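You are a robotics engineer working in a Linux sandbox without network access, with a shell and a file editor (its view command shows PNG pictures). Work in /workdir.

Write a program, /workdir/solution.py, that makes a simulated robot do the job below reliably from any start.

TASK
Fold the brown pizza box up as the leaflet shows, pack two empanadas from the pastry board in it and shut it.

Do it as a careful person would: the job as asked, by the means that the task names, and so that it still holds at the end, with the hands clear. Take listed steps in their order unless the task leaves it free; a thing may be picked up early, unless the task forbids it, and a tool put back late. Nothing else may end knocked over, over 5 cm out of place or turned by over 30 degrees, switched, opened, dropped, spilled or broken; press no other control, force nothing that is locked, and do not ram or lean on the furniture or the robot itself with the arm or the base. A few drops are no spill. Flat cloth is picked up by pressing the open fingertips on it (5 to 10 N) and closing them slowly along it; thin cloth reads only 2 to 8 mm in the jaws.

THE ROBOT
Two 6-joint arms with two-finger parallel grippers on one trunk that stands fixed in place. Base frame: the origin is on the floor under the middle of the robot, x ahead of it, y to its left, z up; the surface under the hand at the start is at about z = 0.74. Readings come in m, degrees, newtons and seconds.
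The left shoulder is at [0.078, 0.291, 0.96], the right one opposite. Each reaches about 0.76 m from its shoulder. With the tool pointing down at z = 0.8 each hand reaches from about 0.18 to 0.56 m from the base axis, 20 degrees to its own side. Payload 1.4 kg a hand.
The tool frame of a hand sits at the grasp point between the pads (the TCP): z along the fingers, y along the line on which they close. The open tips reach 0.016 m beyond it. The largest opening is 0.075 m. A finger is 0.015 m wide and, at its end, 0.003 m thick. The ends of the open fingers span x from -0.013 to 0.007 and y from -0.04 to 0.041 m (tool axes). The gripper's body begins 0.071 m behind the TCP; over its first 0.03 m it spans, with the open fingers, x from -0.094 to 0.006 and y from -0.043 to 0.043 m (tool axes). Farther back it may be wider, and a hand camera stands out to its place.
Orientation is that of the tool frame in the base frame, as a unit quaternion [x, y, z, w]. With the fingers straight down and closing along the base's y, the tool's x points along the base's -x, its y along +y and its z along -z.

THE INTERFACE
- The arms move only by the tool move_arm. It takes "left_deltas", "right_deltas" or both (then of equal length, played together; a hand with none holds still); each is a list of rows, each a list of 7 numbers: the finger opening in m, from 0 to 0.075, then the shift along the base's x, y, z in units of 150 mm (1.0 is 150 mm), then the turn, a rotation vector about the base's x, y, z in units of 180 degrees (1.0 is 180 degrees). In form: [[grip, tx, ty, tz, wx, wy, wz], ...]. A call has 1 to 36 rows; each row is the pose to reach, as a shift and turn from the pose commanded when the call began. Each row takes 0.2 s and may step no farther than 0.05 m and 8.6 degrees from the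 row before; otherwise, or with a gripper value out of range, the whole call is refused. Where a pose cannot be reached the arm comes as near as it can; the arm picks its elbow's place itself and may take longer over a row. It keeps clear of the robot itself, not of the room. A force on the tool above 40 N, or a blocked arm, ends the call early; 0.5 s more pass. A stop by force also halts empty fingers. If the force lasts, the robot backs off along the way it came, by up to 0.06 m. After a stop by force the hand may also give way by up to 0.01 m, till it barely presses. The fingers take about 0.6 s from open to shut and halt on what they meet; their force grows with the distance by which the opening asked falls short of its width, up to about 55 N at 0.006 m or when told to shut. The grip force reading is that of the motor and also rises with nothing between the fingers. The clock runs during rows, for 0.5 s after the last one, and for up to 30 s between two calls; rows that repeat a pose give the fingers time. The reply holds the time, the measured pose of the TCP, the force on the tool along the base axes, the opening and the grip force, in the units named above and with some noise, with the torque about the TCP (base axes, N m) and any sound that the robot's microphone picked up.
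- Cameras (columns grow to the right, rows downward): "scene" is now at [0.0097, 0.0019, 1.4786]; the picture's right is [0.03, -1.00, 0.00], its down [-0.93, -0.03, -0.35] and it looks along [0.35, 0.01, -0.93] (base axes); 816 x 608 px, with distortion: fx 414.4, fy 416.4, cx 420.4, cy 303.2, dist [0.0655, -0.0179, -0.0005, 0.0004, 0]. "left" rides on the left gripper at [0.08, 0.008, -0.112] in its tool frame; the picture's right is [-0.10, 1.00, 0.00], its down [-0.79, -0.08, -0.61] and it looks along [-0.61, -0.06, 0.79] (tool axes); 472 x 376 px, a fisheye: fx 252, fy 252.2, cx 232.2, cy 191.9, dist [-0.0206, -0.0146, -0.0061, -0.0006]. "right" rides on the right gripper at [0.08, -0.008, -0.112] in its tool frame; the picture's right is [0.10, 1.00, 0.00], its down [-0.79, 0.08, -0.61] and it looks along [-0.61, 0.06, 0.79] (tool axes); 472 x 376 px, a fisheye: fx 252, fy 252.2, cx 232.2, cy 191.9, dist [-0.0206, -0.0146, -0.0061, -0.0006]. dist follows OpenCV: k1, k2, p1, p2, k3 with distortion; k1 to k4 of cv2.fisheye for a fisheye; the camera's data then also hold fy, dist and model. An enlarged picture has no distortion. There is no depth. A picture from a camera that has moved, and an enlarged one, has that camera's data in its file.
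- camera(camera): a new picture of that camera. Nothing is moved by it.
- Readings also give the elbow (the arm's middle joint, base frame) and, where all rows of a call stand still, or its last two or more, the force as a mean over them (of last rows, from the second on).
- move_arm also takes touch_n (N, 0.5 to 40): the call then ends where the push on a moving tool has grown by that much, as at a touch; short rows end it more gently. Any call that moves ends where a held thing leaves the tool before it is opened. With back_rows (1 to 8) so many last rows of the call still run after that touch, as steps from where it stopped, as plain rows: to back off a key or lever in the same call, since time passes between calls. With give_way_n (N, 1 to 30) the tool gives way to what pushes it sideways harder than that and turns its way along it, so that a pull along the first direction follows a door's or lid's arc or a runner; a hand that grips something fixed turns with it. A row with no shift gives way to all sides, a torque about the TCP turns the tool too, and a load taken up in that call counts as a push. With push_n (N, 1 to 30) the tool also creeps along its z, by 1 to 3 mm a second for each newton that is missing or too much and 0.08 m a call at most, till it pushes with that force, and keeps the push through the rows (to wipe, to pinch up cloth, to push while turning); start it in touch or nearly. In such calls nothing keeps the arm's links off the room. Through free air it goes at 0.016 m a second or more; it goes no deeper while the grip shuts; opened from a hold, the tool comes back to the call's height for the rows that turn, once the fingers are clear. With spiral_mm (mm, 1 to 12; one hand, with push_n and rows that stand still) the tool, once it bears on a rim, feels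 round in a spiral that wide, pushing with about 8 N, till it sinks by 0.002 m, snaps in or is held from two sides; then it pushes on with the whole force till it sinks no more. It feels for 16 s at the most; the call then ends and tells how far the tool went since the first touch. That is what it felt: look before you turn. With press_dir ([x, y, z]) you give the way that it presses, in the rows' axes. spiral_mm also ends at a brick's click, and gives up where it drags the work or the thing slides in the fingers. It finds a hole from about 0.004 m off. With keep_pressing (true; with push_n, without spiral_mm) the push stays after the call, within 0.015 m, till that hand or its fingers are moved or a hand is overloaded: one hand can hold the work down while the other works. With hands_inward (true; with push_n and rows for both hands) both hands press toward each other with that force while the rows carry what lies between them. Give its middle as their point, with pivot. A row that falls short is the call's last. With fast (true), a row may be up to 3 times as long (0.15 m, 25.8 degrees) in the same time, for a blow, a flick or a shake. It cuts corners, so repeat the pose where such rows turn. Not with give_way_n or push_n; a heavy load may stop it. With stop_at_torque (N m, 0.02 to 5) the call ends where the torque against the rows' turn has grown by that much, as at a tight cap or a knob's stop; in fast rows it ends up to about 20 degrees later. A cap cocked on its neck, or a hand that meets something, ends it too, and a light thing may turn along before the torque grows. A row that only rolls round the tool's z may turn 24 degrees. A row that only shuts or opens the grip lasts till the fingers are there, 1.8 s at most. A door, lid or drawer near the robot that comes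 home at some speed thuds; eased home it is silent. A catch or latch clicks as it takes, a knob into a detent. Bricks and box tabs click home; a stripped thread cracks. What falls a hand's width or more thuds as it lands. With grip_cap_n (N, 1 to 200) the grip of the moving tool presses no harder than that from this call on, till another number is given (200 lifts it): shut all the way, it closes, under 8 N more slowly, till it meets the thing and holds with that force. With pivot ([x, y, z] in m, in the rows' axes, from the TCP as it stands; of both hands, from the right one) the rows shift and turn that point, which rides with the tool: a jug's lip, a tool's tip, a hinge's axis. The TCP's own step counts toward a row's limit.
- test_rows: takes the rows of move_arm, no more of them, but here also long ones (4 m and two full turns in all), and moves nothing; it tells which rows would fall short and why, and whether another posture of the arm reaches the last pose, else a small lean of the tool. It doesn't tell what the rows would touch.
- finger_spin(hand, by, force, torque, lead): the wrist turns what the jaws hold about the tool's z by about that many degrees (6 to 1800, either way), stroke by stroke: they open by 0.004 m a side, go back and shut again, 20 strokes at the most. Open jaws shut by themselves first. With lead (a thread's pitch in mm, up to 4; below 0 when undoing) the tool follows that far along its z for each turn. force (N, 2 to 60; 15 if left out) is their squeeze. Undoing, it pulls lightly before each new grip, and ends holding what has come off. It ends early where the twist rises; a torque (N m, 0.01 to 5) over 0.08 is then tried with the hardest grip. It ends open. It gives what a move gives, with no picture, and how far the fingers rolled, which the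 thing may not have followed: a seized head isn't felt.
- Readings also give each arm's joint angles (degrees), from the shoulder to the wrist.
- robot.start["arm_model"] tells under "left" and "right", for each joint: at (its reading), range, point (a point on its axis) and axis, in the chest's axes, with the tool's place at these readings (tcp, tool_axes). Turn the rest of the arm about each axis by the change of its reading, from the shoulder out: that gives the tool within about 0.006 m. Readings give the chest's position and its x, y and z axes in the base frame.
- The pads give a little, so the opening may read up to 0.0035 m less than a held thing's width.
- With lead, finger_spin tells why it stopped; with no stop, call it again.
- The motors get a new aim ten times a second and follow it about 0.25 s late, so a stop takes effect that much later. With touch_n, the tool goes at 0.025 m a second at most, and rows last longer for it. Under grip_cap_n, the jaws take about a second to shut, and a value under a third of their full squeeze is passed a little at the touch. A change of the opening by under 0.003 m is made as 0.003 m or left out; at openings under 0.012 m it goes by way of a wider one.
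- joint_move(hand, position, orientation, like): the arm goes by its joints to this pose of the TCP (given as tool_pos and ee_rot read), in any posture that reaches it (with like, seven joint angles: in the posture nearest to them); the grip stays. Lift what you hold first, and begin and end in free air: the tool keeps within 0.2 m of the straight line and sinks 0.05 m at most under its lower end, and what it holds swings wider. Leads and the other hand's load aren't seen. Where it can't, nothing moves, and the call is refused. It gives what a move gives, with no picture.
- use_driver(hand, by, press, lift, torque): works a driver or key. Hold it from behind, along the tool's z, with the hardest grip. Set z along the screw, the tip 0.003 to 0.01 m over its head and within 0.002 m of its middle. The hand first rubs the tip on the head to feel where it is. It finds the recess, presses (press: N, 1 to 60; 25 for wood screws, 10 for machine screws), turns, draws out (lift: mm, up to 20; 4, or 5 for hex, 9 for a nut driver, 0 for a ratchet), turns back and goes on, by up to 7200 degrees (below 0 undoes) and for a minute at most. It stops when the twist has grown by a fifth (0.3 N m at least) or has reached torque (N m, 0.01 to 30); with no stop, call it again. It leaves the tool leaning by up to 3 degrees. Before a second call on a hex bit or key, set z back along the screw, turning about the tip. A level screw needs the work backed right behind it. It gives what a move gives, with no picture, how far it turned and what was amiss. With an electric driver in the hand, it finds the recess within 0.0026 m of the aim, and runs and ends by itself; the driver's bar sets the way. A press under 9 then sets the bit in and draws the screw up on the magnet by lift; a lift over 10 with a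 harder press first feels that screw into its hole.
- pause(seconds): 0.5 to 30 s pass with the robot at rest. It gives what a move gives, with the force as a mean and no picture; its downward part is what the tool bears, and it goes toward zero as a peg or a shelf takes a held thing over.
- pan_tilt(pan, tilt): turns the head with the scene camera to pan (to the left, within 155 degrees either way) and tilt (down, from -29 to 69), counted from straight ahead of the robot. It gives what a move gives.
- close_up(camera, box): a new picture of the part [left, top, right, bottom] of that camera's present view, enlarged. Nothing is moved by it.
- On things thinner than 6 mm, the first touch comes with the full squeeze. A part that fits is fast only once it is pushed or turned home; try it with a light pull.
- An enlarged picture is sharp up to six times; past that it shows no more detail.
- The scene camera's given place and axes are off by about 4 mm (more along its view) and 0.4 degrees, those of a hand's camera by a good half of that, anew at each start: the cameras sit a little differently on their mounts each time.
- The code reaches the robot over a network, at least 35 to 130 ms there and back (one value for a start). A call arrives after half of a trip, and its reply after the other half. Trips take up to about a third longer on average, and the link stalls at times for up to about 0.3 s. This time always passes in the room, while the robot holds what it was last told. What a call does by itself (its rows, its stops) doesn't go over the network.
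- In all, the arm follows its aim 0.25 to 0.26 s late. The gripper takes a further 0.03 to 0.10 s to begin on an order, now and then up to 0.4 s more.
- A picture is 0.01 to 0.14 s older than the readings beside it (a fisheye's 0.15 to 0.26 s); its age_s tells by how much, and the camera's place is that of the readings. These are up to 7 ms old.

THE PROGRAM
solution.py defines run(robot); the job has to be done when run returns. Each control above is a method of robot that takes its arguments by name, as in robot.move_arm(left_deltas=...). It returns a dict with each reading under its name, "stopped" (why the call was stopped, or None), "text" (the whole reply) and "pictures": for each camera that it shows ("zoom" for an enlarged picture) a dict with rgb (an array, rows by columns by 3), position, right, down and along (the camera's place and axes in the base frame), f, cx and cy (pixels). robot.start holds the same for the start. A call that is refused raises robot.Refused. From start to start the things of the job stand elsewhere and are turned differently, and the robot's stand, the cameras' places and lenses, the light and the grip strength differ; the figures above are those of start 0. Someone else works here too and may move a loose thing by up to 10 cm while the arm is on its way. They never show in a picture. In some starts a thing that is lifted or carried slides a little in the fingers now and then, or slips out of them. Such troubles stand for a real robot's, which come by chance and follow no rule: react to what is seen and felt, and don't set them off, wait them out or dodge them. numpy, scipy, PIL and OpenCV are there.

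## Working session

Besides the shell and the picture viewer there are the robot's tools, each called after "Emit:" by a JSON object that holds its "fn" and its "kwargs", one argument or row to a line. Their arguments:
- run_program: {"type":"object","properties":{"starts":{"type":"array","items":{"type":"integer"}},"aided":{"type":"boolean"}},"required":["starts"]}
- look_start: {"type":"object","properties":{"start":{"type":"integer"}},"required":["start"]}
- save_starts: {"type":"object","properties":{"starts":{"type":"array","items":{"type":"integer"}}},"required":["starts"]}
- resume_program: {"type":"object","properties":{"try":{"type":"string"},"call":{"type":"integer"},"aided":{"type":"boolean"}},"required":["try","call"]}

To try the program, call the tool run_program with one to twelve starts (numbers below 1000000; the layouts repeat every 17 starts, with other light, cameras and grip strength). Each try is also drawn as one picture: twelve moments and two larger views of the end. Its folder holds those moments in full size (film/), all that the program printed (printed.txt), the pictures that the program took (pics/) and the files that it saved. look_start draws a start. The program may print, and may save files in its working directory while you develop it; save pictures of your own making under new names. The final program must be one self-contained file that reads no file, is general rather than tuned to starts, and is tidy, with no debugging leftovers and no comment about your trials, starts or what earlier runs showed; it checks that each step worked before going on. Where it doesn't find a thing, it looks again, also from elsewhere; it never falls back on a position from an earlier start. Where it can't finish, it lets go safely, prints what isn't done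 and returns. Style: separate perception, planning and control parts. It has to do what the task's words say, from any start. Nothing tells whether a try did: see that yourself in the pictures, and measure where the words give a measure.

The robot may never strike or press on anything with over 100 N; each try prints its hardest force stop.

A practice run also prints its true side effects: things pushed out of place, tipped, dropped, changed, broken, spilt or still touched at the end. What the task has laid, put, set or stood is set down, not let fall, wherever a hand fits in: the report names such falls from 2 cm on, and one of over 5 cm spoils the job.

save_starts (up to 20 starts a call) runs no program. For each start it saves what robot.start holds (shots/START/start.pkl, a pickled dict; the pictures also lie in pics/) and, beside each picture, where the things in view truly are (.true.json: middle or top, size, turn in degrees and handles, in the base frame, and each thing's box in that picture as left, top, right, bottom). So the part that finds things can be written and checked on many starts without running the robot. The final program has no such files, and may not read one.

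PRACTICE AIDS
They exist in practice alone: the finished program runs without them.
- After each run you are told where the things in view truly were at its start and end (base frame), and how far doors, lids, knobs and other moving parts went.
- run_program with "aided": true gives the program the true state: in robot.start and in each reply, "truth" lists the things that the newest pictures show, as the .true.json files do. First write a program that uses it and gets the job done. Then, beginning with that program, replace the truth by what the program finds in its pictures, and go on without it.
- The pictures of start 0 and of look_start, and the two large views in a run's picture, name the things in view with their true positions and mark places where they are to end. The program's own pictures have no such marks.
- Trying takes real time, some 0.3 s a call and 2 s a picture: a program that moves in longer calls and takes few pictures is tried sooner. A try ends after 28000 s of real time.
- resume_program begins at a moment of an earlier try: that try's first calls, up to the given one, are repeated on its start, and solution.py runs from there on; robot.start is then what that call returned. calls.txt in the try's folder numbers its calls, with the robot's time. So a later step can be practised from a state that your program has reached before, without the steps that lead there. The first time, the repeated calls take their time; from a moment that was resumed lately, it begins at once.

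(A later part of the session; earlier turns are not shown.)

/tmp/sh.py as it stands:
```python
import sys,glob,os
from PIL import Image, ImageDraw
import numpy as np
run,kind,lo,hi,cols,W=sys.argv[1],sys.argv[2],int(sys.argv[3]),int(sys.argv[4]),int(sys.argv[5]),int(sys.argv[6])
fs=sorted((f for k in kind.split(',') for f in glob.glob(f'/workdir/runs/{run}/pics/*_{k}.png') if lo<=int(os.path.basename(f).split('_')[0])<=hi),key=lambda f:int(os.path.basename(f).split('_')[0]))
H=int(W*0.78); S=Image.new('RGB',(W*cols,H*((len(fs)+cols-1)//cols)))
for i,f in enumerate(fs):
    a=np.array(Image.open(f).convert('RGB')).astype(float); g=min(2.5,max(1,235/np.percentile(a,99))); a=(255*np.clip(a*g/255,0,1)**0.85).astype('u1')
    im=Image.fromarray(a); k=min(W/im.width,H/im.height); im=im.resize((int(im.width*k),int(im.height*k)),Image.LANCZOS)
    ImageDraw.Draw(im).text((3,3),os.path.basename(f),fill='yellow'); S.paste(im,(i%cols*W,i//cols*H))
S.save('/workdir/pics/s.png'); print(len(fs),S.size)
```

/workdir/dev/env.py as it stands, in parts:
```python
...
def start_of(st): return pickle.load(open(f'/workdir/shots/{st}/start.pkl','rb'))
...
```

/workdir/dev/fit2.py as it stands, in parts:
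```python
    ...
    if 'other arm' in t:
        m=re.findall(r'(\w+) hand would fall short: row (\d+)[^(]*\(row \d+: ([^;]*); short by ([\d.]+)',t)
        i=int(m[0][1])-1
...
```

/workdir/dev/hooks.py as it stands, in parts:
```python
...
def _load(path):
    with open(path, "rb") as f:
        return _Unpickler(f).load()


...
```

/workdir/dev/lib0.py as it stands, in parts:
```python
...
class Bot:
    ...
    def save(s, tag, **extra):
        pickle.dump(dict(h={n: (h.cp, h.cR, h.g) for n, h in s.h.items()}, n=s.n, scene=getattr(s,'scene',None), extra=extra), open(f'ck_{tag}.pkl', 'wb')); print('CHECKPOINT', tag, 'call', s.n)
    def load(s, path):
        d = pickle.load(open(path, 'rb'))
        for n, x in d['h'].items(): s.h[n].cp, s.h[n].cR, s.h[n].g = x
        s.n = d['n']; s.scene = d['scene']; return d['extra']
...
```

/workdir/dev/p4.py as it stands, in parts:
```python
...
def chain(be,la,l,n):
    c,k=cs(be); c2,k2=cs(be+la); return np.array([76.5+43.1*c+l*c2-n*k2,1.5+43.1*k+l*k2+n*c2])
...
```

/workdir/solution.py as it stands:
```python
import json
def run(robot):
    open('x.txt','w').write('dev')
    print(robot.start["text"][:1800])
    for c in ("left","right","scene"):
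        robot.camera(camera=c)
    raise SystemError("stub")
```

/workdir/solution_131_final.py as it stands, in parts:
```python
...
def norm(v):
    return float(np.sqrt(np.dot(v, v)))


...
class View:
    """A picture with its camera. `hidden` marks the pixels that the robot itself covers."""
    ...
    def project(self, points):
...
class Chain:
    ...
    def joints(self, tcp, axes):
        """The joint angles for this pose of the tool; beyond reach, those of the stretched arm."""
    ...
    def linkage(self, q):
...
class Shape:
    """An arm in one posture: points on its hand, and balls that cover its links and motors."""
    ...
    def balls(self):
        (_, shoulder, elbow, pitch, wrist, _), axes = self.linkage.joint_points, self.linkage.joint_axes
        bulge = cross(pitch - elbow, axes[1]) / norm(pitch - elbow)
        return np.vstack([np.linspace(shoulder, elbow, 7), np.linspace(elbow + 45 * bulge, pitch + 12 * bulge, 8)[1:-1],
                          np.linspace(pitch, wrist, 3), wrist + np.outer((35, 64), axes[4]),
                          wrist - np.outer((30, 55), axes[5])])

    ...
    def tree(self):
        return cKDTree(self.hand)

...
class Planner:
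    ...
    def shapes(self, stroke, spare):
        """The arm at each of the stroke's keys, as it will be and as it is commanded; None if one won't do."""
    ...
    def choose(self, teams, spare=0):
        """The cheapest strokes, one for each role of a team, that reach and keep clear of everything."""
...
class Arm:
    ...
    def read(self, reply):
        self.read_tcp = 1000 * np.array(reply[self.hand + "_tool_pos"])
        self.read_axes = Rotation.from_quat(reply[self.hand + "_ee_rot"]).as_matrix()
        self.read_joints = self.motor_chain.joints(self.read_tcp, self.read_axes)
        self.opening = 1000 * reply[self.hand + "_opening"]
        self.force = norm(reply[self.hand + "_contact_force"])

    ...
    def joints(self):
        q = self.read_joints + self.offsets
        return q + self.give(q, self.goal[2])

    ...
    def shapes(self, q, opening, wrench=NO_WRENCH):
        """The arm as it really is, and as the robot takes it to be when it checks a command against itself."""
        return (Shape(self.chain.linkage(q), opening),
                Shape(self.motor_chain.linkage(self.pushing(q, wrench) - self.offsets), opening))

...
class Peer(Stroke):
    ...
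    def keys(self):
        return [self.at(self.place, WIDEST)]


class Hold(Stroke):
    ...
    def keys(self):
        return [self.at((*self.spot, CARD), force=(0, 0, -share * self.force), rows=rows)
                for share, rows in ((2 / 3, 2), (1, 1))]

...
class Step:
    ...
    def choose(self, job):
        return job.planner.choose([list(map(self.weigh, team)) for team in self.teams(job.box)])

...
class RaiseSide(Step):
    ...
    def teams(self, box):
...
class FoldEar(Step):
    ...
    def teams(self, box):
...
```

```bash
cd /workdir && ls runs/132_start227/pics runs/132_start227/film; cat dev/env.py | head -40; sed -n 1,101p src/c_kinematics.py
```

```text
runs/132_start227/film:
00_0s.png
01_29s.png
02_65s.png
03_91s.png
04_119s.png
05_154s.png
06_207s.png
07_262s.png
08_329s.png
09_411s.png
10_512s.png
11_604s.png

runs/132_start227/pics:
526_left.json
526_left.png
527_right.json
527_right.png
528_scene.json
528_scene.png
import sys,os,pickle,json,time,numpy as np
sys.path.insert(0,'/workdir/dev'); import build
os.makedirs('/tmp/env',exist_ok=True); os.chdir('/tmp/env')
exec(compile(build.dev(dict(views=False)),'solution.py','exec'))
def start_of(st): return pickle.load(open(f'/workdir/shots/{st}/start.pkl','rb'))
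class Free:
    def clear_of(s,*a): return True
    def on_table(s,*a): return True
def all_needs():
    needs,angles=[],{}
    for step in make_steps():
        needs+=[(step.what[:26]+f' {i}',step.teams,{**angles,**stage}) for i,stage in enumerate(step.stages)]
        angles={**angles,**step.result}
    return needs
def why(P,stroke,spare):
    arm,keys=P.arms[stroke.hand],stroke.keys(); out=[]
    aims=[stroke.hover(),*keys] if type(stroke).hover is not Stroke.hover else keys
    for i,aim in enumerate(aims):
        q=arm.chain.joints(aim.tcp,aim.axes); qp=arm.pushing(q,aim.wrench)
        for tag,qq,m in (('q',q,4+2*spare),('qp',qp,2+2*spare)):
            room=np.degrees(np.minimum(qq-arm.chain.limits[:,0],arm.chain.limits[:,1]-qq))
            if room.min()<m: out.append(f'k{i}:{tag}j{room.argmin()}={room.min():.0f}')
        sh=Shape(arm.chain.linkage(q),aim.opening); sp=Shape(arm.chain.linkage(qp),aim.opening)
        if min(sh.trunk_gap,sp.trunk_gap)<8*spare: out.append(f'k{i}:shelf={min(sh.trunk_gap,sp.trunk_gap):.0f}')
        if not P.surroundings.clear_of(sh.hand,8+6*spare,stroke.at_food): out.append(f'k{i}:things')
        if not P.surroundings.on_table(sh.hand,5*spare): out.append(f'k{i}:offtable')
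        b=aim.box or stroke.box
        if b.distance(sh.above_tips,stroke.touches)<0.8:
            out.append(f'k{i}:card '+','.join(f'{n}={b.distance(sh.above_tips,[m for m in PANELS if m!=n]):.1f}' for n in PANELS if n not in stroke.touches and b.distance(sh.above_tips,[m for m in PANELS if m!=n])<0.8))
    return out
def explain(P,teams,spare,n=3):
    for team in teams:
        ok=[]
        for role in team:
            role=sorted(role,key=lambda s:s.cost); good=[s for s in role if P.shapes(s,spare)]; ok.append(good)
            print('    role',type(role[0]).__name__,role[0].hand,len(good),'of',len(role))
            if not good:
                for s in role[:n]: print('       ',s,why(P,s,spare))
        if len(ok)==2 and all(ok):
            res=[]


# ---------------------------------------------------------------------------------------
# The arms' kinematics and shape
# ---------------------------------------------------------------------------------------

class Chain:
    """The six joints of an arm: swing, shoulder, elbow, wrist pitch, wrist yaw and roll."""

    def __init__(self, start, hand):
        model, used = start["arm_model"][hand], [0, 1, 3, 4, 5, 6]
        chest = np.array(start["chest position"])
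        points, axes = 1000 * (np.array(model["point"])[used] + chest), np.array(model["axis"])[used]
        tcp, tool = 1000 * (np.array(model["tcp"]) + chest), np.array(model["tool_axes"]).T
        wrist = points[4] + axes[4] * ((points[5] - points[4]) @ axes[4])
        self.base = np.r_[points[0, :2], points[1, 2]]
        self.lengths = np.linalg.norm(np.diff([self.base, *points[1:4], wrist], axis=0), axis=1).tolist()
        self.wrist = (wrist - tcp) @ tool
        q = self.joints(tcp, tool)
        signs = np.sign((self.linkage(q).joint_axes * axes).sum(1))
        travel = np.radians(np.array(model["range"]) - np.array(model["at"])[:, None])[used]
        self.limits = np.sort(q[:, None] + signs[:, None] * travel, axis=1)
        self.limits[2, 0] = np.radians(8)       # a straighter elbow is too near its dead point

    def joints(self, tcp, axes):
        """The joint angles for this pose of the tool; beyond reach, those of the stretched arm."""
        offset, upper, fore, drop = self.lengths
        wrist = tcp + axes @ self.wrist - self.base
        swing = atan2(wrist[1], wrist[0])
        out, across = np.array([[cos(swing), sin(swing), 0], [-sin(swing), cos(swing), 0]])
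        x, z = axes[:, 0], axes[:, 2]
        pitch = atan2(z @ out, z[2]) % (2 * np.pi)
        far, high = wrist @ out - offset - drop * sin(pitch), wrist[2] - drop * cos(pitch)
        elbow = acos(max(-1, min(1, (far ** 2 + high ** 2 - upper ** 2 - fore ** 2) / (2 * upper * fore))))
        shoulder = atan2(far, high) - atan2(fore * sin(elbow), upper + fore * cos(elbow))
        yaw_axis = sin(pitch) * Z - cos(pitch) * out
        yaw, roll = asin(max(-1, min(1, z @ across))), atan2(x @ cross(z, yaw_axis), -(x @ yaw_axis))
        return np.array([swing, shoulder, elbow, pitch - shoulder - elbow, yaw, roll])

    def linkage(self, q):
        out, across = np.array([[cos(q[0]), sin(q[0]), 0], [-sin(q[0]), cos(q[0]), 0]])
        points = [self.base]
        for length, pitch in zip(self.lengths, (np.pi / 2, q[1], q[1] + q[2], q[1] + q[2] + q[3])):
            along = sin(pitch) * out + cos(pitch) * Z
            points.append(points[-1] + length * along)
        yaw_axis, z = cross(along, across), along * cos(q[4]) + across * sin(q[4])
        x = cross(z, yaw_axis) * sin(q[5]) - yaw_axis * cos(q[5])
        axes = np.array([x, cross(z, x), z]).T
        return Linkage(points[-1] - axes @ self.wrist, axes, np.array(points + points[-1:]),
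                       np.array([Z, across, across, across, yaw_axis, -z]))


@dataclass
class Linkage:
    tcp: np.ndarray
    axes: np.ndarray
    joint_points: np.ndarray
    joint_axes: np.ndarray

    def torques(self, wrench):
        """At the joints, for a force and a torque that the tool exerts at its TCP."""
        return (self.joint_axes * (np.cross(self.tcp - self.joint_points, wrench[:3]) + wrench[3:])).sum(1)

    def loads(self):
        """About what the arm's own weight puts on each joint, in N m."""
        _, shoulder, elbow, pitch, wrist, _ = self.joint_points
        places = np.array([(shoulder + elbow) / 2, elbow, (elbow + pitch) / 2, pitch,
                           wrist + 39.5 * self.joint_axes[4], self.tcp + self.axes @ (-40, 0, -110)])
        masses, last_joint = np.array([1.0, 0.5, 0.6, 0.4, 0.4, 0.9]), np.array([1, 1, 2, 2, 3, 5])
        levers = (np.cross(places[None] - self.joint_points[:, None], -Z) * self.joint_axes[:, None]).sum(2)
        return 0.0098 * (levers * masses * (last_joint >= np.arange(6)[:, None])).sum(1)


def _shell(*spans):
    grid = np.stack(np.meshgrid(*(np.linspace(a, b, int(np.ceil((b - a) / 12)) + 1) for a, b in spans)), -1)
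    outer = np.ones(grid.shape[:3], bool)
    outer[1:-1, 1:-1, 1:-1] = False
    return grid[outer]


def _finger():
    depths, backs, thicknesses = np.array([(0, 1, 2), (12, -7, 3.5), (24, -18, 5), (36, -33, 8),
                                           (48, -52, 13), (60, -74, 18), (72, -94, 22), (84, -94, 22)]).T
    points = []
    for depth in (*range(0, 44, 4), *range(44, 73, 2), 84):
        back, thickness = np.interp(depth, depths, backs), np.interp(depth, depths, thicknesses)
        across = 2 + int((6 - back) / (5 if depth < 44 else 12))
        for x in np.linspace(back, 6, 1 if depth >= 44 and depth % 12 else across):
            points += [(x, 0, TIP[2] - depth), (x, thickness, TIP[2] - depth)]
    return np.array(points)


# In the tool's axes: the end of the shut fingers, one finger, and the rest of the hand.
TIP = np.array([3.5, 0, 16.0])
FINGER = _finger()
PALM = _shell((-92, 4), (-43, 43), (-97, -66))
CAMERA = np.vstack([_shell((66, 102), (-20, 20), (-142, -106)), _shell((-10, 66), (-10, 10), (-146, -126))])
WIDEST = 75.0
TRUNK = ((165, 790, 860), (115, 0, 955), (70, 0, 1500))     # its shelf, chest and mast: front, bottom and top
```

View /workdir/runs/132_start227/film.png

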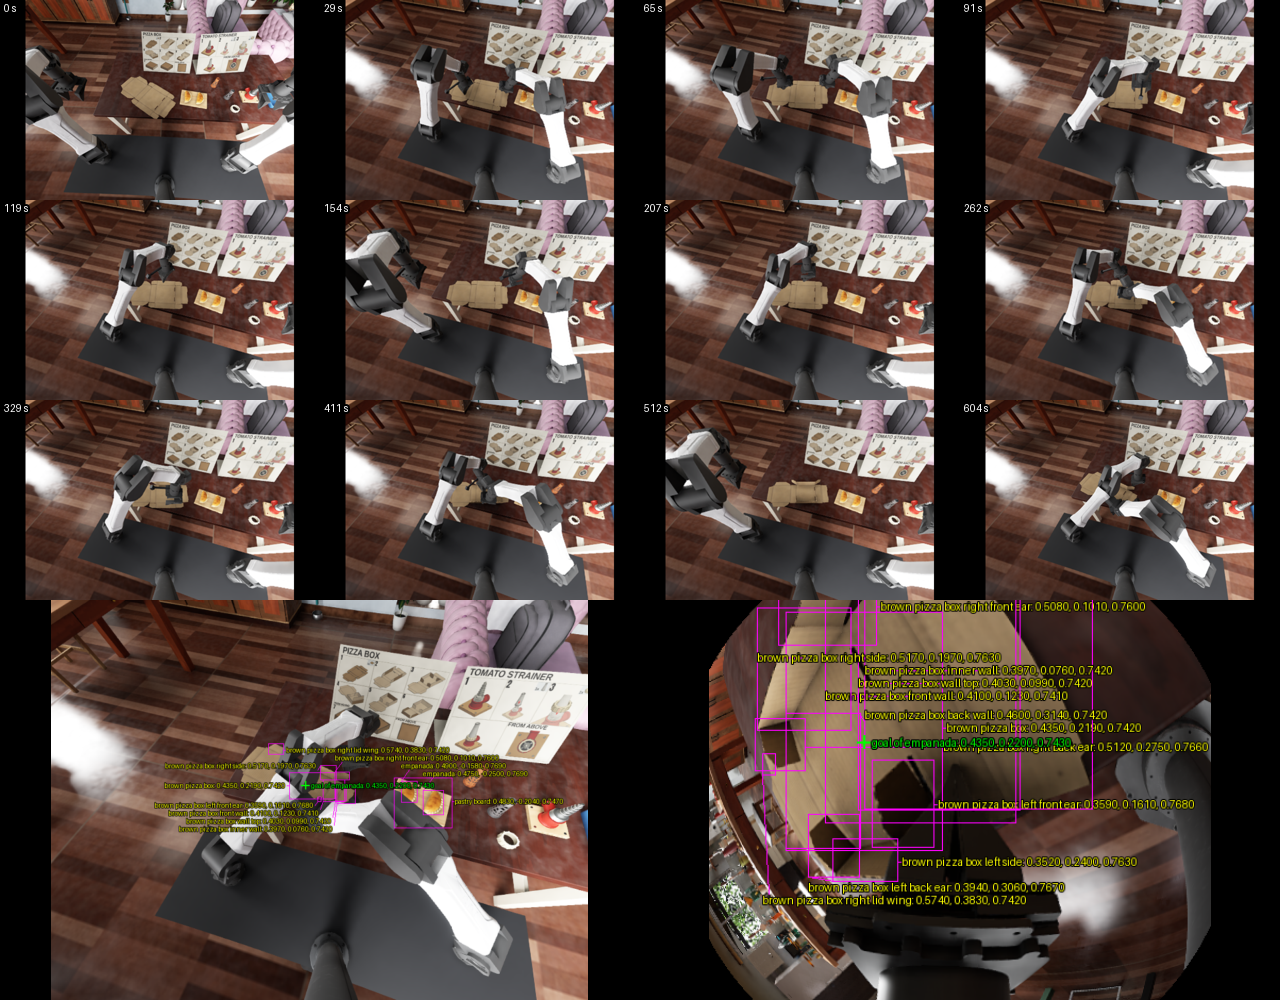

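```bash
cd /workdir && ls shots | tr '\n' ' '; cat > /tmp/g.py <<'E'
exec(open('/workdir/dev/env.py').read())
import cv2
st=start_of(6)
A={h:Arm(h,st) for h in HANDS}
P={'left':([523.8,90.1,775.8],[0.643,0.761,-0.076,0.037]),'right':([348,142.8,769.9],[0.84,-0.448,0.148,-0.269])}
S={}
for h in HANDS:
    q=A[h].chain.joints(np.array(P[h][0]),Rotation.from_quat(P[h][1]).as_matrix()); S[h]=Shape(A[h].chain.linkage(q),0); print(h,np.degrees(q).round(),S[h].linkage.joint_points.round())
l,r=S['left'],S['right']
print(l.gap(r))
D=np.linalg.norm(l.balls[:,None]-r.balls,axis=2)-l.RADII[:,None]-l.RADII
for k in np.argsort(D.ravel())[:6]: i,j=divmod(k,len(D)); print(i,j,D[i,j].round(),l.balls[i].round(),r.balls[j].round())
for dz in (0,-5,-10):
    q=A['left'].chain.joints(np.array(P['left'][0])+(0,0,dz),Rotation.from_quat(P['left'][1]).as_matrix()); print(dz,Shape(A['left'].chain.linkage(q),0).gap(r),np.degrees(q).round())
j=json.load(open('/workdir/runs/132_start227/pics/528_scene.json')); print(j.keys())
from PIL import Image
j['rgb']=np.array(Image.open('/workdir/runs/132_start227/pics/528_scene.png').convert('RGB'))
v=View(j); im=cv2.resize(j['rgb'],None,fx=4,fy=4,interpolation=cv2.INTER_CUBIC); im0=im.copy()
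for s,c in ((l,(255,0,0)),(r,(0,255,0))):
    for b,R in zip(s.balls,s.RADII):
        p=v.project(b[None])[0]; d=norm(b-1000*np.array(j['position'])); cv2.circle(im,tuple(int(4*x) for x in p[:2]),int(4*414*R/d),c,1)
Image.fromarray(np.hstack([im0[600:1700,900:1900],im[600:1700,900:1900]])).resize((1500,825)).save('/workdir/pics/s.png')
E
python3 /tmp/g.py
```

```text
0 1 10 11 12 13 14 15 16 2 3 4 5 6 7 8 9 left [-25.  74.  18.  86. -10. -55.] [[  60.  300.  960.]
 [  78.  291.  960.]
 [ 308.  183. 1031.]
 [ 536.   75. 1021.]
 [ 538.   74.  947.]
 [ 538.   74.  947.]]
right [ 67.  52.  76.  21. -19.  62.] [[  60. -300.  960.]
 [  68. -282.  960.]
 [ 149.  -91. 1124.]
 [ 227.   91.  968.]
 [ 242.  126.  905.]
 [ 242.  126.  905.]]
2.4755559455085177
6 17 2.0 [ 308.  183. 1031.] [264. 177. 937.]
5 17 6.0 [ 270.  201. 1019.] [264. 177. 937.]
4 17 9.0 [ 231.  219. 1007.] [264. 177. 937.]
6 16 28.0 [ 308.  183. 1031.] [254. 154. 923.]
6 13 29.0 [ 308.  183. 1031.] [227.  91. 968.]
3 17 31.0 [193. 237. 995.] [264. 177. 937.]
0 2.4755559455085177 [-25.  74.  18.  86. -10. -55.]
-5 1.8715999221533934 [-25.  75.  19.  85. -10. -55.]
-10 1.0979386813351937 [-25.  75.  19.  84. -10. -55.]
dict_keys(['position', 'right', 'down', 'along', 'f', 'cx', 'cy', 'fy', 'dist', 'model', 'age_s'])
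```

View /workdir/pics/s.png

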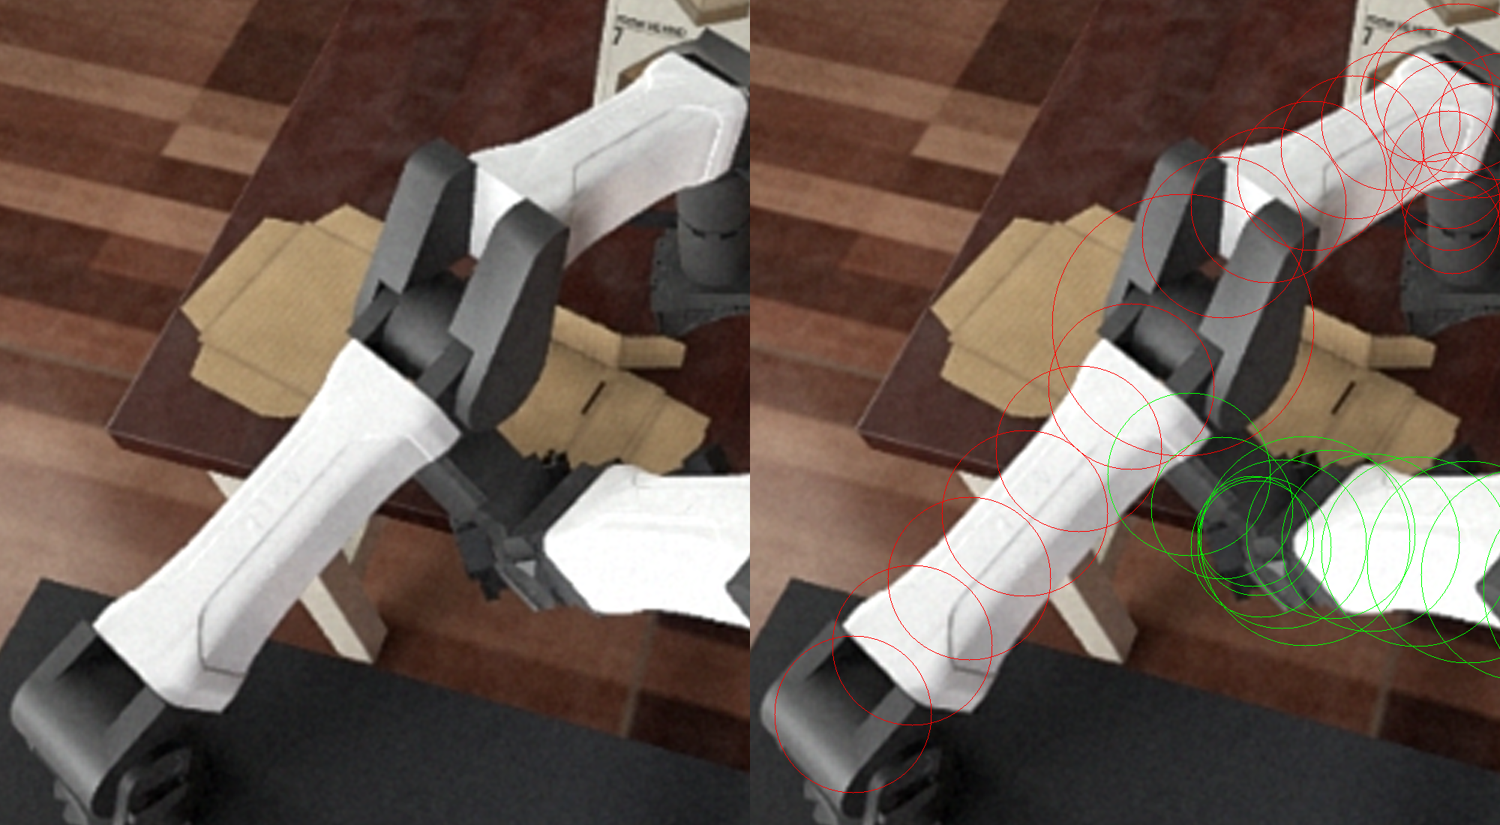

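```bash
cd /workdir && grep -l "other arm\|leant" runs/*/log.txt runs/*/printed.txt | head -30; grep -h "STOP.*limit" runs/1[12]*/log.txt | sed 's/the force on the tool passed its limit//; s/(the readings are from after the stop)//; s/; the commanded.*//' | cut -c1-110 | sort -k6 | tail -50; cat dev/hooks.py
```

```text
runs/017_start16/log.txt
runs/027_start16/log.txt
runs/048_start16/log.txt
runs/059_start16/log.txt
runs/072_start18/log.txt
runs/072_start19/log.txt
runs/072_start20/log.txt
runs/072_start27/log.txt
runs/072_start28/log.txt
runs/073_start16/log.txt
runs/081_start38/log.txt
runs/081_start39/log.txt
runs/081_start44/log.txt
runs/081_start45/log.txt
runs/084_start54/log.txt
runs/084_start58/log.txt
runs/084_start60/log.txt
runs/096_start61/log.txt
runs/096_start66/log.txt
runs/098_start72/log.txt
runs/098_start79/log.txt
runs/098_start82/log.txt
runs/098_start84/log.txt
runs/101_start100/log.txt
runs/101_start98/log.txt
runs/103_start105/log.txt
runs/103_start112/log.txt
runs/103_start116/log.txt
runs/103_start118/log.txt
runs/105_start123/log.txt
650 778s STOP stopped in row 2 (right hand):  at 62 N 
976 1204s STOP stopped in row 4 (left hand):  at 40 N 
165 218s STOP stopped in row 6 (left hand):  at 40 N 
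219 280s STOP stopped in row 6 (left hand):  at 40 N 
231 322s STOP stopped in row 6 (left hand):  at 40 N 
258 354s STOP stopped in row 6 (left hand):  at 40 N 
292 357s STOP stopped in row 6 (left hand):  at 40 N 
369 472s STOP stopped in row 6 (left hand):  at 40 N 
659 804s STOP stopped in row 6 (left hand):  at 40 N 
679 885s STOP stopped in row 6 (left hand):  at 40 N 


# ================================ DEV HOOKS ================================
import pickle as _pickle, time as _time, os as _os, traceback as _tb
np.set_printoptions(precision=1, suppress=True, linewidth=200)
DEV = dict(truth=False, stop=None, resume=None, views=True)
DEV.update(DEV_OPTIONS)
_S = dict(n=0, clock=0.0, truth={}, tbox=None, cpu=_time.process_time(), things=[], offset=None)
_NAMES = {"left side": "near side", "right side": "far side", "left front ear": "near front ear", "right front ear": "far front ear",
          "left back ear": "near back ear", "right back ear": "far back ear", "left lid wing": "near wing", "right lid wing": "far wing",
          "lid flap": "flap"}
_SHORT = {"near side": "NS", "far side": "FS", "near front ear": "NFE", "far front ear": "FFE", "near back ear": "NBE", "far back ear": "FBE",
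          "near wing": "NW", "far wing": "FW", "flap": "FL", "front wall": "W", "wall top": "WT", "inner wall": "IW", "back wall": "BW", "lid": "L"}


def note(*a):
    with open("log.txt", "a") as f:
        print(_S["n"], f"{_S['clock']:.0f}s", " ".join(map(str, a)).replace("array", "").replace("np.float64", ""), file=f)


def _take_truth(reply):
    _S["clock"] = reply.get("clock", _S["clock"])
    fresh = {}
    for t in reply.get("truth", []) or []:
        name = t["name"].replace("brown pizza box", "").strip()
        if t["name"] == "brown pizza box":
            _S["tbox"] = np.array([1000 * t["centre"][0], 1000 * t["centre"][1], t["yaw"], t.get("tilt", 0)])
        elif "now" in t and t["name"].startswith("brown pizza box"):
            fresh[_NAMES.get(name, name)] = t["now"]
    if reply.get("truth"):
        _S["truth"].update(fresh)
        _S["fresh"] = fresh
        _S["things"] = [t for t in reply["truth"] if not t["name"].startswith("brown pizza box")]


_call = Bot.call


def _dev_call(self, name, **arguments):
    cpu = _time.process_time() - _S["cpu"]
    if cpu > 4:
        note(f"cpu {cpu:.1f}")
    reply = _call(self, name, **arguments)
    _S["n"] += 1
    _S["grip"] = reply.get("right_grip_force", _S.get("grip"))
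    _take_truth(reply)
    for line in reply["text"].splitlines():
        if line.startswith("heard") or "short" in line:
            note("TEXT", line[:200])
    if DEV.get("verbose") and name in ("move_arm", "joint_move", "test_rows"):
        for hand in HANDS:
            if hand + "_deltas" in arguments or arguments.get("hand") == hand:
                rows, arm = arguments.get(hand + "_deltas", [[0] * 7]), self.arms[hand]
                note("V", name, hand, len(rows), "from", arm.commanded[0], "to", arm.commanded[0] + 150 * np.array(rows[-1][1:4]), "read", arm.read_tcp,
                     reply.get(hand + "_joint angles"), np.degrees(arm.read_joints), "F", arm.force)
        if DEV["verbose"] == "2":
            note(reply["text"][:900])
    _S["cpu"] = _time.process_time()
    return reply


Bot.call = _dev_call


def _angles(angles):
    return " ".join(f"{_SHORT[k]}={v:.0f}" for k, v in sorted(angles.items()) if k in _SHORT and abs(v) > 0.45)


def _place():
    return "" if _S["tbox"] is None else f"|{_S['tbox'][0]:.0f},{_S['tbox'][1]:.0f},{_S['tbox'][2]:.0f}" + (f" tilt{_S['tbox'][3]}" if _S["tbox"][3] else "")


def note_move(bot, stroke):
    arm = bot.arms[stroke.hand]
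    aim, pose = arm.aim, arm.pose
    note("  ", type(stroke).__name__, stroke.hand[0], "tip", stroke.box.local(pose.tcp + pose.axes @ TIP), "goal",
         np.round(stroke.box.local(aim.tcp + aim.axes @ TIP)).astype(int), "F", np.round(aim.wrench[:3] @ stroke.box.axes).astype(int),
         f"R{arm.force:.0f} o{arm.opening:.0f}" + (f" g{_S['grip']}" if isinstance(stroke, Carrying) else "") + (f" roll{np.degrees(np.arcsin(-pose.axes[:, 2] @ stroke.box.axes[:, 1])):.0f}" if isinstance(stroke, FrontWall) else ""), _angles({k: v for k, v in _S.get("fresh", {}).items() if abs(v - _S.get("shown", {}).get(k, 0)) > 0.6}), _place())
    _S["shown"] = {**_S.get("shown", {}), **{k: v for k, v in _S.get("fresh", {}).items() if abs(v - _S.get("shown", {}).get(k, 0)) > 0.6}}


class _Pickler(_pickle.Pickler):
    def persistent_id(self, obj):
        if isinstance(obj, type) and globals().get(obj.__name__) is obj:
            return obj.__name__
        if obj is not None and obj is _S.get("robot"):
            return "ROBOT"


class _Unpickler(_pickle.Unpickler):
    def persistent_load(self, name):
        return _S.get("robot") if name == "ROBOT" else globals()[name]


def _dump(obj, path):
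    with open(path, "wb") as f:
        _Pickler(f, 4).dump(obj)


def _load(path):
    with open(path, "rb") as f:
        return _Unpickler(f).load()


class _Stop(BaseException):
    pass


def note_step(job, step):
    _S["job"] = job
    note("STEP", step.what, "box", job.box.place, _angles(job.box.angles), "TRUE", _angles(_S["truth"]), _place())
    if DEV["views"]:
        _dump((job, {k: v for k, v in _S.items() if k not in ("robot", "job")}), f"ck_{_S['n']}.pkl")
    if DEV["stop"] and DEV["stop"] in step.what:
        raise _Stop()


def note_look(job, tag, box, watch):
    fresh = _S.get("fresh", {})
    errors = " ".join(f"{_SHORT[k]}:{box.angles[k]:.0f}/{fresh[k]:.0f}" + "!" * int(abs(box.angles[k] - fresh[k]) > 5) if k in fresh else f"{_SHORT[k]}:{box.angles[k]:.0f}/?"
                      for k in (watch or {}))
    note(tag.upper(), box.place, errors, "" if _S["tbox"] is None else f"err{box.place - _S['tbox'][:3]}")
    if DEV["truth"] and (tag == "look" or watch):
        box.angles.update({k: v for k, v in _S["truth"].items() if k in (watch or {})})
        box._frames = None


def note_view(eyes, tag, view, box, watch=None, guess=None):
    if DEV["views"]:
        v = copy.copy(view)
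        v.rgb, v.hidden = cv2.imencode('.png', view.rgb, [cv2.IMWRITE_PNG_COMPRESSION, 1])[1], (np.packbits(view.hidden), view.hidden.shape)
        _os.makedirs("views", exist_ok=True)
        _dump(dict(tag=tag, view=v, box=box, watch=watch, guess=guess, truth=dict(_S["truth"]), fresh=dict(_S.get("fresh", {})), tbox=_S["tbox"],
                   things=_S["things"], n=_S["n"]), f"views/{_S['n']:03d}.pkl")


def note_tuck(stroke):
    job = _S.get("job")
    if job and DEV["views"]:
        note_view(job.eyes, "tuck", job.eyes.hand("right"), stroke.box.folded({"back wall": 90, "lid": 66}), {}, {})


def note_food(found):
    true = [(np.round(1000 * np.array(t["centre"])), round(t["yaw"] % 180)) for t in _S["things"] if t["name"] == "empanada"]
    note("empanadas", [(e.middle, e.foot, round(e.yaw)) for e in found], "TRUE", true)


Setback.__init__ = lambda self, *a: _S.update(last=str(a)) or Exception.__init__(self, *a)
Stroke.__repr__ = lambda self: f"{type(self).__name__}({self.hand}, {self.camera:.0f}, {self.lean})"
_relocate = Job.relocate


def _dev_relocate(self):
    if DEV["stop"] == "relocate":
        _dump((self, {k: v for k, v in _S.items() if k not in ("robot", "job")}), f"ck_{_S['n']}.pkl")
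        raise _Stop()
    return _relocate(self)


Job.relocate = _dev_relocate
_run = run


def run(robot):
    _S["robot"] = robot
    _take_truth(robot.start)
    try:
        if DEV["resume"]:
            job, state = _load(DEV["resume"])
            _S.update(state)
            fresh = Job.__new__(Job)
            if DEV.get("steps", True):
                names = [s.what for s in job.steps]
                job.steps = [s for s in make_steps() if s.what in names]
            for arm in job.bot.arms.values():
                arm.read(robot.start)
            exec(DEV.get("do", ""), globals(), dict(job=job))
            try:
                job.work()
            except GiveUp as reason:
                note("GAVE UP", reason)
                print("gave up", reason)
        else:
            exec(DEV.get("do", ""), globals())
            _run(robot)
        note("END", "TRUE", _angles(_S["truth"]), _place())
    except _Stop:
        note("STOPPED")
    except Exception:
        note("CRASH", _tb.format_exc())
        print("CRASH", _tb.format_exc()[-400:])


_calibrate = Job.calibrate


def _dev_calibrate(self, hand):
    if DEV["stop"] == "calibrate":
        raise _Stop()
    return _calibrate(self, hand)


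Job.calibrate = _dev_calibrate
```

```bash
cd /workdir && grep -h "STOP.*other arm" runs/*/log.txt | cut -c1-200; grep -c leant runs/*/log.txt | grep -v ":0"; echo; grep "SETBACK.*short" runs/1[0-3]*/log.txt | sed 's/runs.//; s/.log.txt//; s/would fall short//; s/the arm would meet//' | cut -c1-170 | tail -50; ls runs/130_start208 | tr '\n' ' '
```

```text
STOP None ['right hand out of reach, approached as far as the arm can: row 6 (row 6: the arm would meet the other arm; short by 0.003 m and 0.0 degrees)']
STOP None ['right hand out of reach, approached as far as the arm can: row 3 (row 3: the arm would meet the other arm; short by 0.022 m and 4.0 degrees)']
STOP None ['left hand out of reach, approached as far as the arm can: row 1 (row 1: the arm would meet the other arm; short by 0.027 m and 2.0 degrees)']
STOP None ['left hand out of reach, approached as far as the arm can: row 1 (row 1: the arm would meet the other arm; short by 0.025 m and 6.0 degrees)']
STOP None ['left hand out of reach, approached as far as the arm can: row 1 (row 1: the arm would meet the other arm; short by 0.015 m and 8.0 degrees)']
STOP None ['left hand out of reach, approached as far as the arm can: row 1 (row 1: the arm would meet the other arm; short by 0.008 m and 6.0 degrees)']
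STOP None ['left hand out of reach, approached as far as the arm can: row 1 (row 1: the arm would meet the other arm; short by 0.026 m and 2.0 degrees)']
STOP None ['left hand out of reach, approached as far as the arm can: row 1 (row 1: the arm would meet the other arm; short by 0.026 m and 6.0 degrees)']
STOP None ['left hand out of reach, approached as far as the arm can: row 1 (row 1: the arm would meet the other arm; short by 0.014 m and 8.0 degrees)']
STOP None ['left hand out of reach, approached as far as the arm can: row 1 (row 1: the arm would meet the other arm; short by 0.008 m and 6.0 degrees)']
STOP None ['left hand out of reach, approached as far as the arm can: row 1 (row 1: the arm would meet the other arm; short by 0.026 m and 2.0 degrees)']
STOP None ['left hand out of reach, approached as far as the arm can: row 1 (row 1: the arm would meet the other arm; short by 0.025 m and 6.0 degrees)']
STOP None ['left hand out of reach, approached as far as the arm can: row 1 (row 1: the arm would meet the other arm; short by 0.015 m and 8.0 degrees)']
STOP None ['left hand out of reach, approached as far as the arm can: row 1 (row 1: the arm would meet the other arm; short by 0.008 m and 6.0 degrees)']
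STOP None ['left hand out of reach, approached as far as the arm can: row 1 (row 1: the arm would meet the other arm; short by 0.037 m and 5.0 degrees)']
STOP None ['left hand out of reach, approached as far as the arm can: row 1 (row 1: the arm would meet the other arm; short by 0.017 m and 7.0 degrees)']
STOP None ['left hand out of reach, approached as far as the arm can: row 1 (row 1: the arm would meet the other arm; short by 0.022 m and 5.0 degrees)']
STOP None ['left hand out of reach, approached as far as the arm can: row 1 (row 1: the arm would meet the other arm; short by 0.019 m and 7.0 degrees)']
STOP None ['left hand out of reach, approached as far as the arm can: row 1 (row 1: the arm would meet the other arm; short by 0.021 m and 8.0 degrees)']
STOP None ['left hand out of reach, approached as far as the arm can: row 1 (row 1: the arm would meet the other arm; short by 0.02 m and 8.0 degrees)']
STOP None ['left hand out of reach, approached as far as the arm can: row 1 (row 1: the arm would meet the other arm; short by 0.02 m and 8.0 degrees)']
STOP None ['left hand out of reach, approached as far as the arm can: row 1 (row 1: the arm would meet the other arm; short by 0.02 m and 8.0 degrees)']
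STOP None ['left hand out of reach, approached as far as the arm can: row 1 (row 1: the arm would meet the other arm; short by 0.021 m and 8.0 degrees)']
STOP None ['left hand out of reach, approached as far as the arm can: row 1 (row 1: the arm would meet the other arm; short by 0.02 m and 8.0 degrees)']
STOP None ['left hand out of reach, approached as far as the arm can: row 1 (row 1: the arm would meet the other arm; short by 0.02 m and 8.0 degrees)']
STOP None ['left hand out of reach, approached as far as the arm can: row 1 (row 1: the arm would meet the other arm; short by 0.026 m and 6.0 degrees)']
STOP None ['left hand out of reach, approached as far as the arm can: row 1 (row 1: the arm would meet the other arm; short by 0.046 m and 3.0 degrees)']
STOP None ['right hand out of reach, approached as far as the arm can: row 3 (row 3: the arm would meet the other arm; short by 0.005 m and 1.0 degrees)']
STOP None ['left hand out of reach, approached as far as the arm can: row 4 (row 4: the arm would meet the other arm; short by 0.011 m and 0.0 degrees)']
runs/027_start16/log.txt:1

101_start89:275 356s SETBACK raise the near side right hand : row 3 (row 3:  the robot's body; short by 0.007 m and 1.0 degrees; another posture of the arm reaches the la
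103_start103:705 912s SETBACK bend the lid's near wing up left hand : row 2, 3 (row 2:  the robot's body; short by 0.006 m and 2.0 degrees; another posture of the arm rea
103_start107:886 1157s SETBACK pack two empanadas right hand : row 32, 33 (row 32: joint 4 at its end (1 is at the shoulder); short by 0.002 m and 187.0 degrees; another 
103_start116:449 604s SETBACK straighten the near side right hand : row 9, 10 (row 9:  the other arm; short by 0.005 m and 0.0 degrees; no clear posture reaches the last 
105_start119:422 617s SETBACK fold the far front ear in right hand : row 9, 10 (row 9:  the robot's body; short by 0.025 m and 5.0 degrees; another posture of the arm rea
105_start119:430 634s SETBACK fold the far front ear in right hand : row 10, 11 (row 10:  the robot's body; short by 0.004 m and 1.0 degrees; another posture of the arm r
105_start119:438 650s SETBACK fold the far front ear in right hand : row 8, 9, 10 (row 8:  the robot's body; short by 0.006 m and 1.0 degrees; another posture of the arm 
105_start123:293 342s SETBACK raise the near side right hand : row 2, 3 (row 2:  the other arm; short by 0.003 m and 0.0 degrees; no clear posture reaches the last pose f
105_start128:630 820s SETBACK bend the lid's near wing up left hand : row 3 (row 3:  the robot's body; short by 0.004 m and 0.0 degrees; another posture of the arm reache
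105_start135:249 320s SETBACK raise the near side right hand : row 2, 3 (row 2:  the robot's body; short by 0.006 m and 1.0 degrees; another posture of the arm reaches th
106_start119:446 666s SETBACK fold the far front ear in right hand : row 11 (row 11:  the robot's body; short by 0.02 m and 4.0 degrees; another posture of the arm reache
121_start157:450 585s SETBACK straighten the near side left hand : row 19, 20, 21, 22, 23, 24, 25, 26, 27, 28 (row 19:  the other arm; short by 0.029 m and 4.0 degrees; a
121_start162:601 793s SETBACK bend the lid's near wing up left hand : row 2, 3, 4, 5, 6 (row 2:  the robot's body; short by 0.004 m and 1.0 degrees; no clear posture reac
123_start174:327 413s SETBACK raise the near side right hand : row 2, 3 (row 2:  the robot's body; short by 0.006 m and 1.0 degrees; another posture of the arm reaches th
123_start175:873 1132s SETBACK pack two empanadas right hand : row 32, 33, 34 (row 32: joint 6 at its end (1 is at the shoulder); short by 0.003 m and 167.0 degrees; anot
126_start180:166 206s SETBACK raise the far side right hand : row 10, 11 (row 10:  the robot's body; short by 0.008 m and 1.0 degrees; no clear posture reaches the last p
126_start180:194 250s SETBACK raise the far side right hand : row 10, 11 (row 10:  the robot's body; short by 0.014 m and 2.0 degrees; no clear posture reaches the last p
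126_start208:339 392s SETBACK raise the near side right hand : row 2, 3, 4, 5, 6 (row 2:  the other arm; short by 0.004 m and 0.0 degrees; no clear posture reaches the la
126_start220:232 298s SETBACK raise the near side right hand : row 3, 4, 5 (row 3:  the robot's body; short by 0.007 m and 0.0 degrees; no clear posture reaches the last 
126_start220:287 360s SETBACK raise the near side right hand : row 3, 4, 5, 6 (row 3:  the other arm; short by 0.003 m and 0.0 degrees; no clear posture reaches the last 
127_start180:170 208s SETBACK raise the far side right hand : row 11 (row 11:  the robot's body; short by 0.032 m and 5.0 degrees; no clear posture reaches the last pose 
127_start180:200 253s SETBACK raise the far side right hand : row 10, 11 (row 10:  the robot's body; short by 0.021 m and 3.0 degrees; no clear posture reaches the last p
127_start209:638 771s SETBACK fold the front wall over and click its tabs in right hand : row 3 (row 3:  the other arm; short by 0.01 m and 1.0 degrees; no clear posture 
128_start209:634 766s SETBACK fold the front wall over and click its tabs in right hand : row 3 (row 3:  the other arm; short by 0.011 m and 1.0 degrees; no clear posture
130_start208:276 337s SETBACK raise the near side right hand : row 1, 2 (row 1:  the robot's body; short by 0.007 m and 2.0 degrees; no clear posture reaches the last pos
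130_start208:315 387s SETBACK raise the near side right hand : row 19 (row 19:  the robot's body; short by 0.007 m and 1.0 degrees; no clear posture reaches the last pose
130_start214:742 992s SETBACK bend the lid's far wing up left hand : row 5 (row 5:  the robot's body; short by 0.013 m and 1.0 degrees; no clear posture reaches the last 
130_start221:688 962s SETBACK bend the lid's near wing up left hand : row 2 (row 2:  the robot's body; short by 0.009 m and 3.0 degrees; another posture of the arm reache
calls.txt ck_1026.pkl ck_1058.pkl ck_132.pkl ck_156.pkl ck_178.pkl ck_227.pkl ck_265.pkl ck_287.pkl ck_309.pkl ck_321.pkl ck_372.pkl ck_399.pkl ck_443.pkl ck_470.pkl ck_497.pkl ck_522.pkl ck_625.pkl ck_647.pkl ck_669.pkl ck_687.pkl ck_711.pkl ck_748.pkl ck_770.pkl ck_790.pkl ck_812.pkl ck_839.pkl ck_866.pkl ck_891.pkl ck_920.pkl ck_953.pkl ck_984.pkl film film.png log.txt pics printed.txt solution.py views 
```

```bash
cd /workdir && python3 /tmp/sh.py 131_start225 zoom,left,right 225 316 4 380
```

```text
10 (1520, 888)
```

View /workdir/pics/s.png

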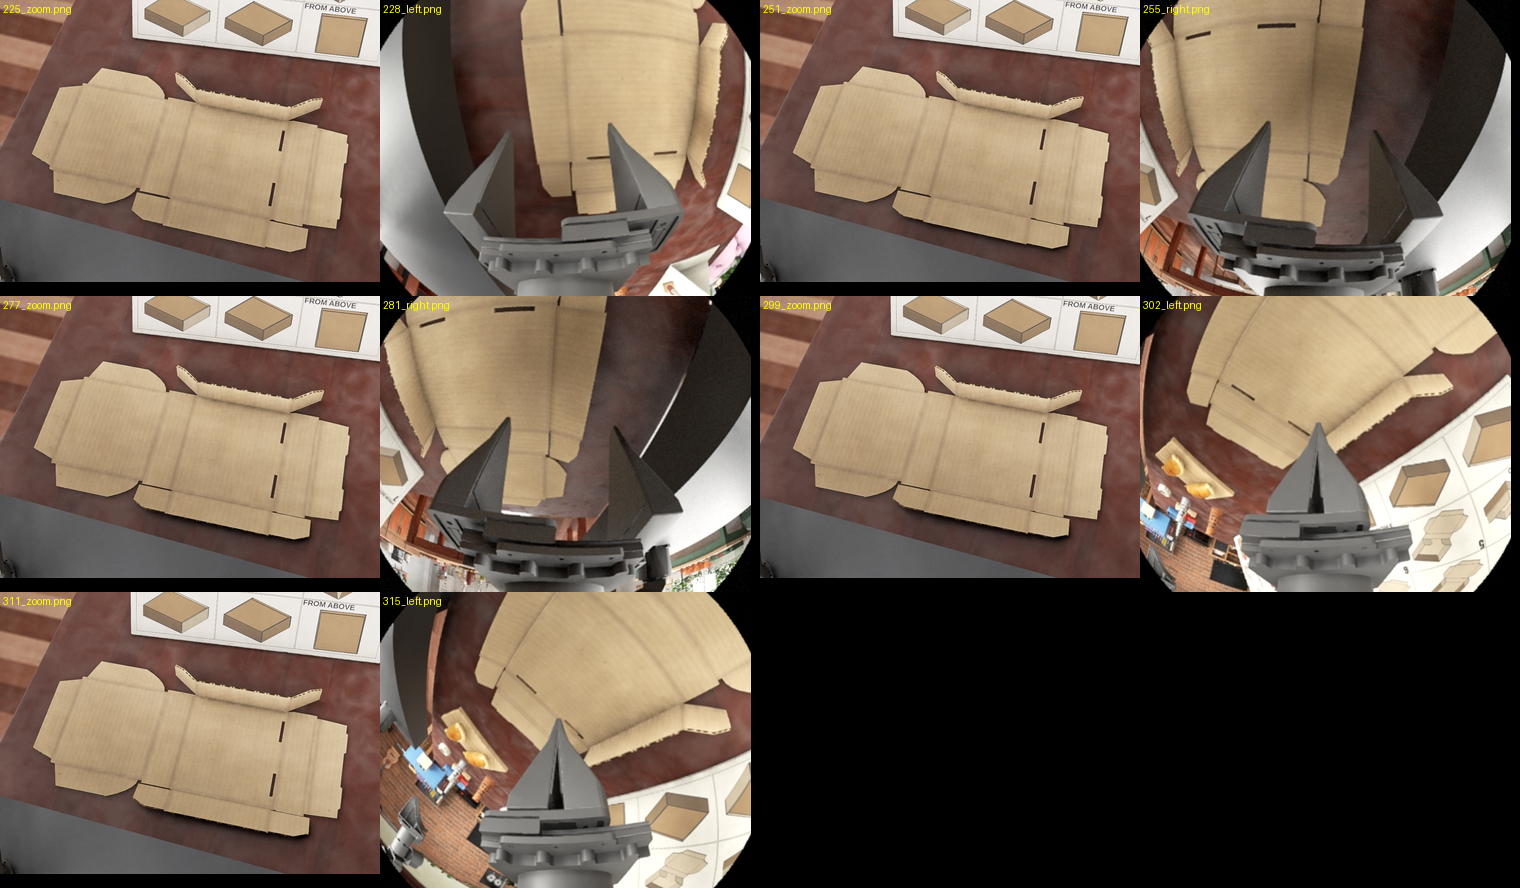

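```bash
cd /workdir && cat > /tmp/g2.py <<'E'
exec(open('/workdir/dev/env.py').read())
import glob,collections
R=collections.defaultdict(list)
def gaps(p,q):
    D=np.linalg.norm(p.balls[:,None]-q.balls,axis=2)-p.RADII[:,None]-p.RADII
    g=np.minimum.reduce([D.min(1),D.min(0),p.tree.query(q.balls)[0]-p.RADII,q.tree.query(p.balls)[0]-p.RADII])
    return np.array([g[:7].min(),g[7:13].min(),g[13:].min(),p.tree.query(q.hand)[0].min()])
t=time.time()
for run in sorted(glob.glob('/workdir/runs/130_*')+glob.glob('/workdir/runs/127_*')+glob.glob('/workdir/runs/123_*'),reverse=True):
    if time.time()-t>70: print('cut',run); break
    for f in glob.glob(run+'/ck_*.pkl'):
        try: job,st=_load(f)
        except Exception as e: continue
        step=job.steps[0]
        if isinstance(step,(Pack,BendWing)): continue
        c=job.planner.choose(step.teams(job.box))
        if not c or len(c)<2: continue
        a,b=[job.planner.shapes(s,0) for s in c]
        g=np.min([gaps(x[0],y[0]) for x,y in itertools.zip_longest(a,b,fillvalue=b[-1])],0)
        R[step.what[:28],c[0].hand].append(g)
for k,v in sorted(R.items()):
    v=np.array(v); print(k,len(v),'min',v.min(0).round(),'med',np.median(v,0).round())
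E
python3 /tmp/g2.py
```

```text
cut /workdir/runs/123_start171
('crease the back wall', 'left') 27 min [123.  19.  19.  50.] med [155.  31.  30.  50.]
('fold the far back ear in', 'left') 18 min [210. 100.  19.  18.] med [233. 126.  35.  20.]
('fold the far front ear in', 'left') 2 min [36. 57. 33. 23.] med [47. 70. 37. 33.]
('fold the far front ear in', 'right') 2 min [250. 105.  25.  18.] med [252. 115.  31.  25.]
('fold the front wall over and', 'right') 18 min [132.  60.  20.  41.] med [160.  76.  27.  41.]
('fold the near back ear in', 'left') 13 min [142.  92.  35.  27.] med [205. 104.  45.  42.]
('fold the near front ear in', 'right') 12 min [135.  95.  31.  28.] med [188. 101.  43.  45.]
('raise the far side', 'left') 22 min [28. 52. 22. 19.] med [127.  88.  46.  24.]
('raise the near side', 'left') 4 min [101.  44.  28.  19.] med [203.  85.  32.  22.]
('raise the near side', 'right') 24 min [47. 37. 21. 19.] med [118.  49.  29.  23.]
('shut the lid', 'left') 12 min [220. 116.  65.  59.] med [240. 132.  78.  63.]
('square the far back ear', 'left') 6 min [84. 64. 20. 22.] med [121.  80.  26.  32.]
('straighten the far side', 'left') 7 min [32. 51. 20. 23.] med [156.  99.  32.  24.]
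('straighten the far side', 'right') 2 min [241. 106.  25.  30.] med [249. 112.  30.  36.]
('straighten the near side', 'left') 2 min [208.  91.  27.  21.] med [233. 102.  30.  22.]
('straighten the near side', 'right') 7 min [45. 60. 27. 33.] med [60. 68. 45. 41.]
```

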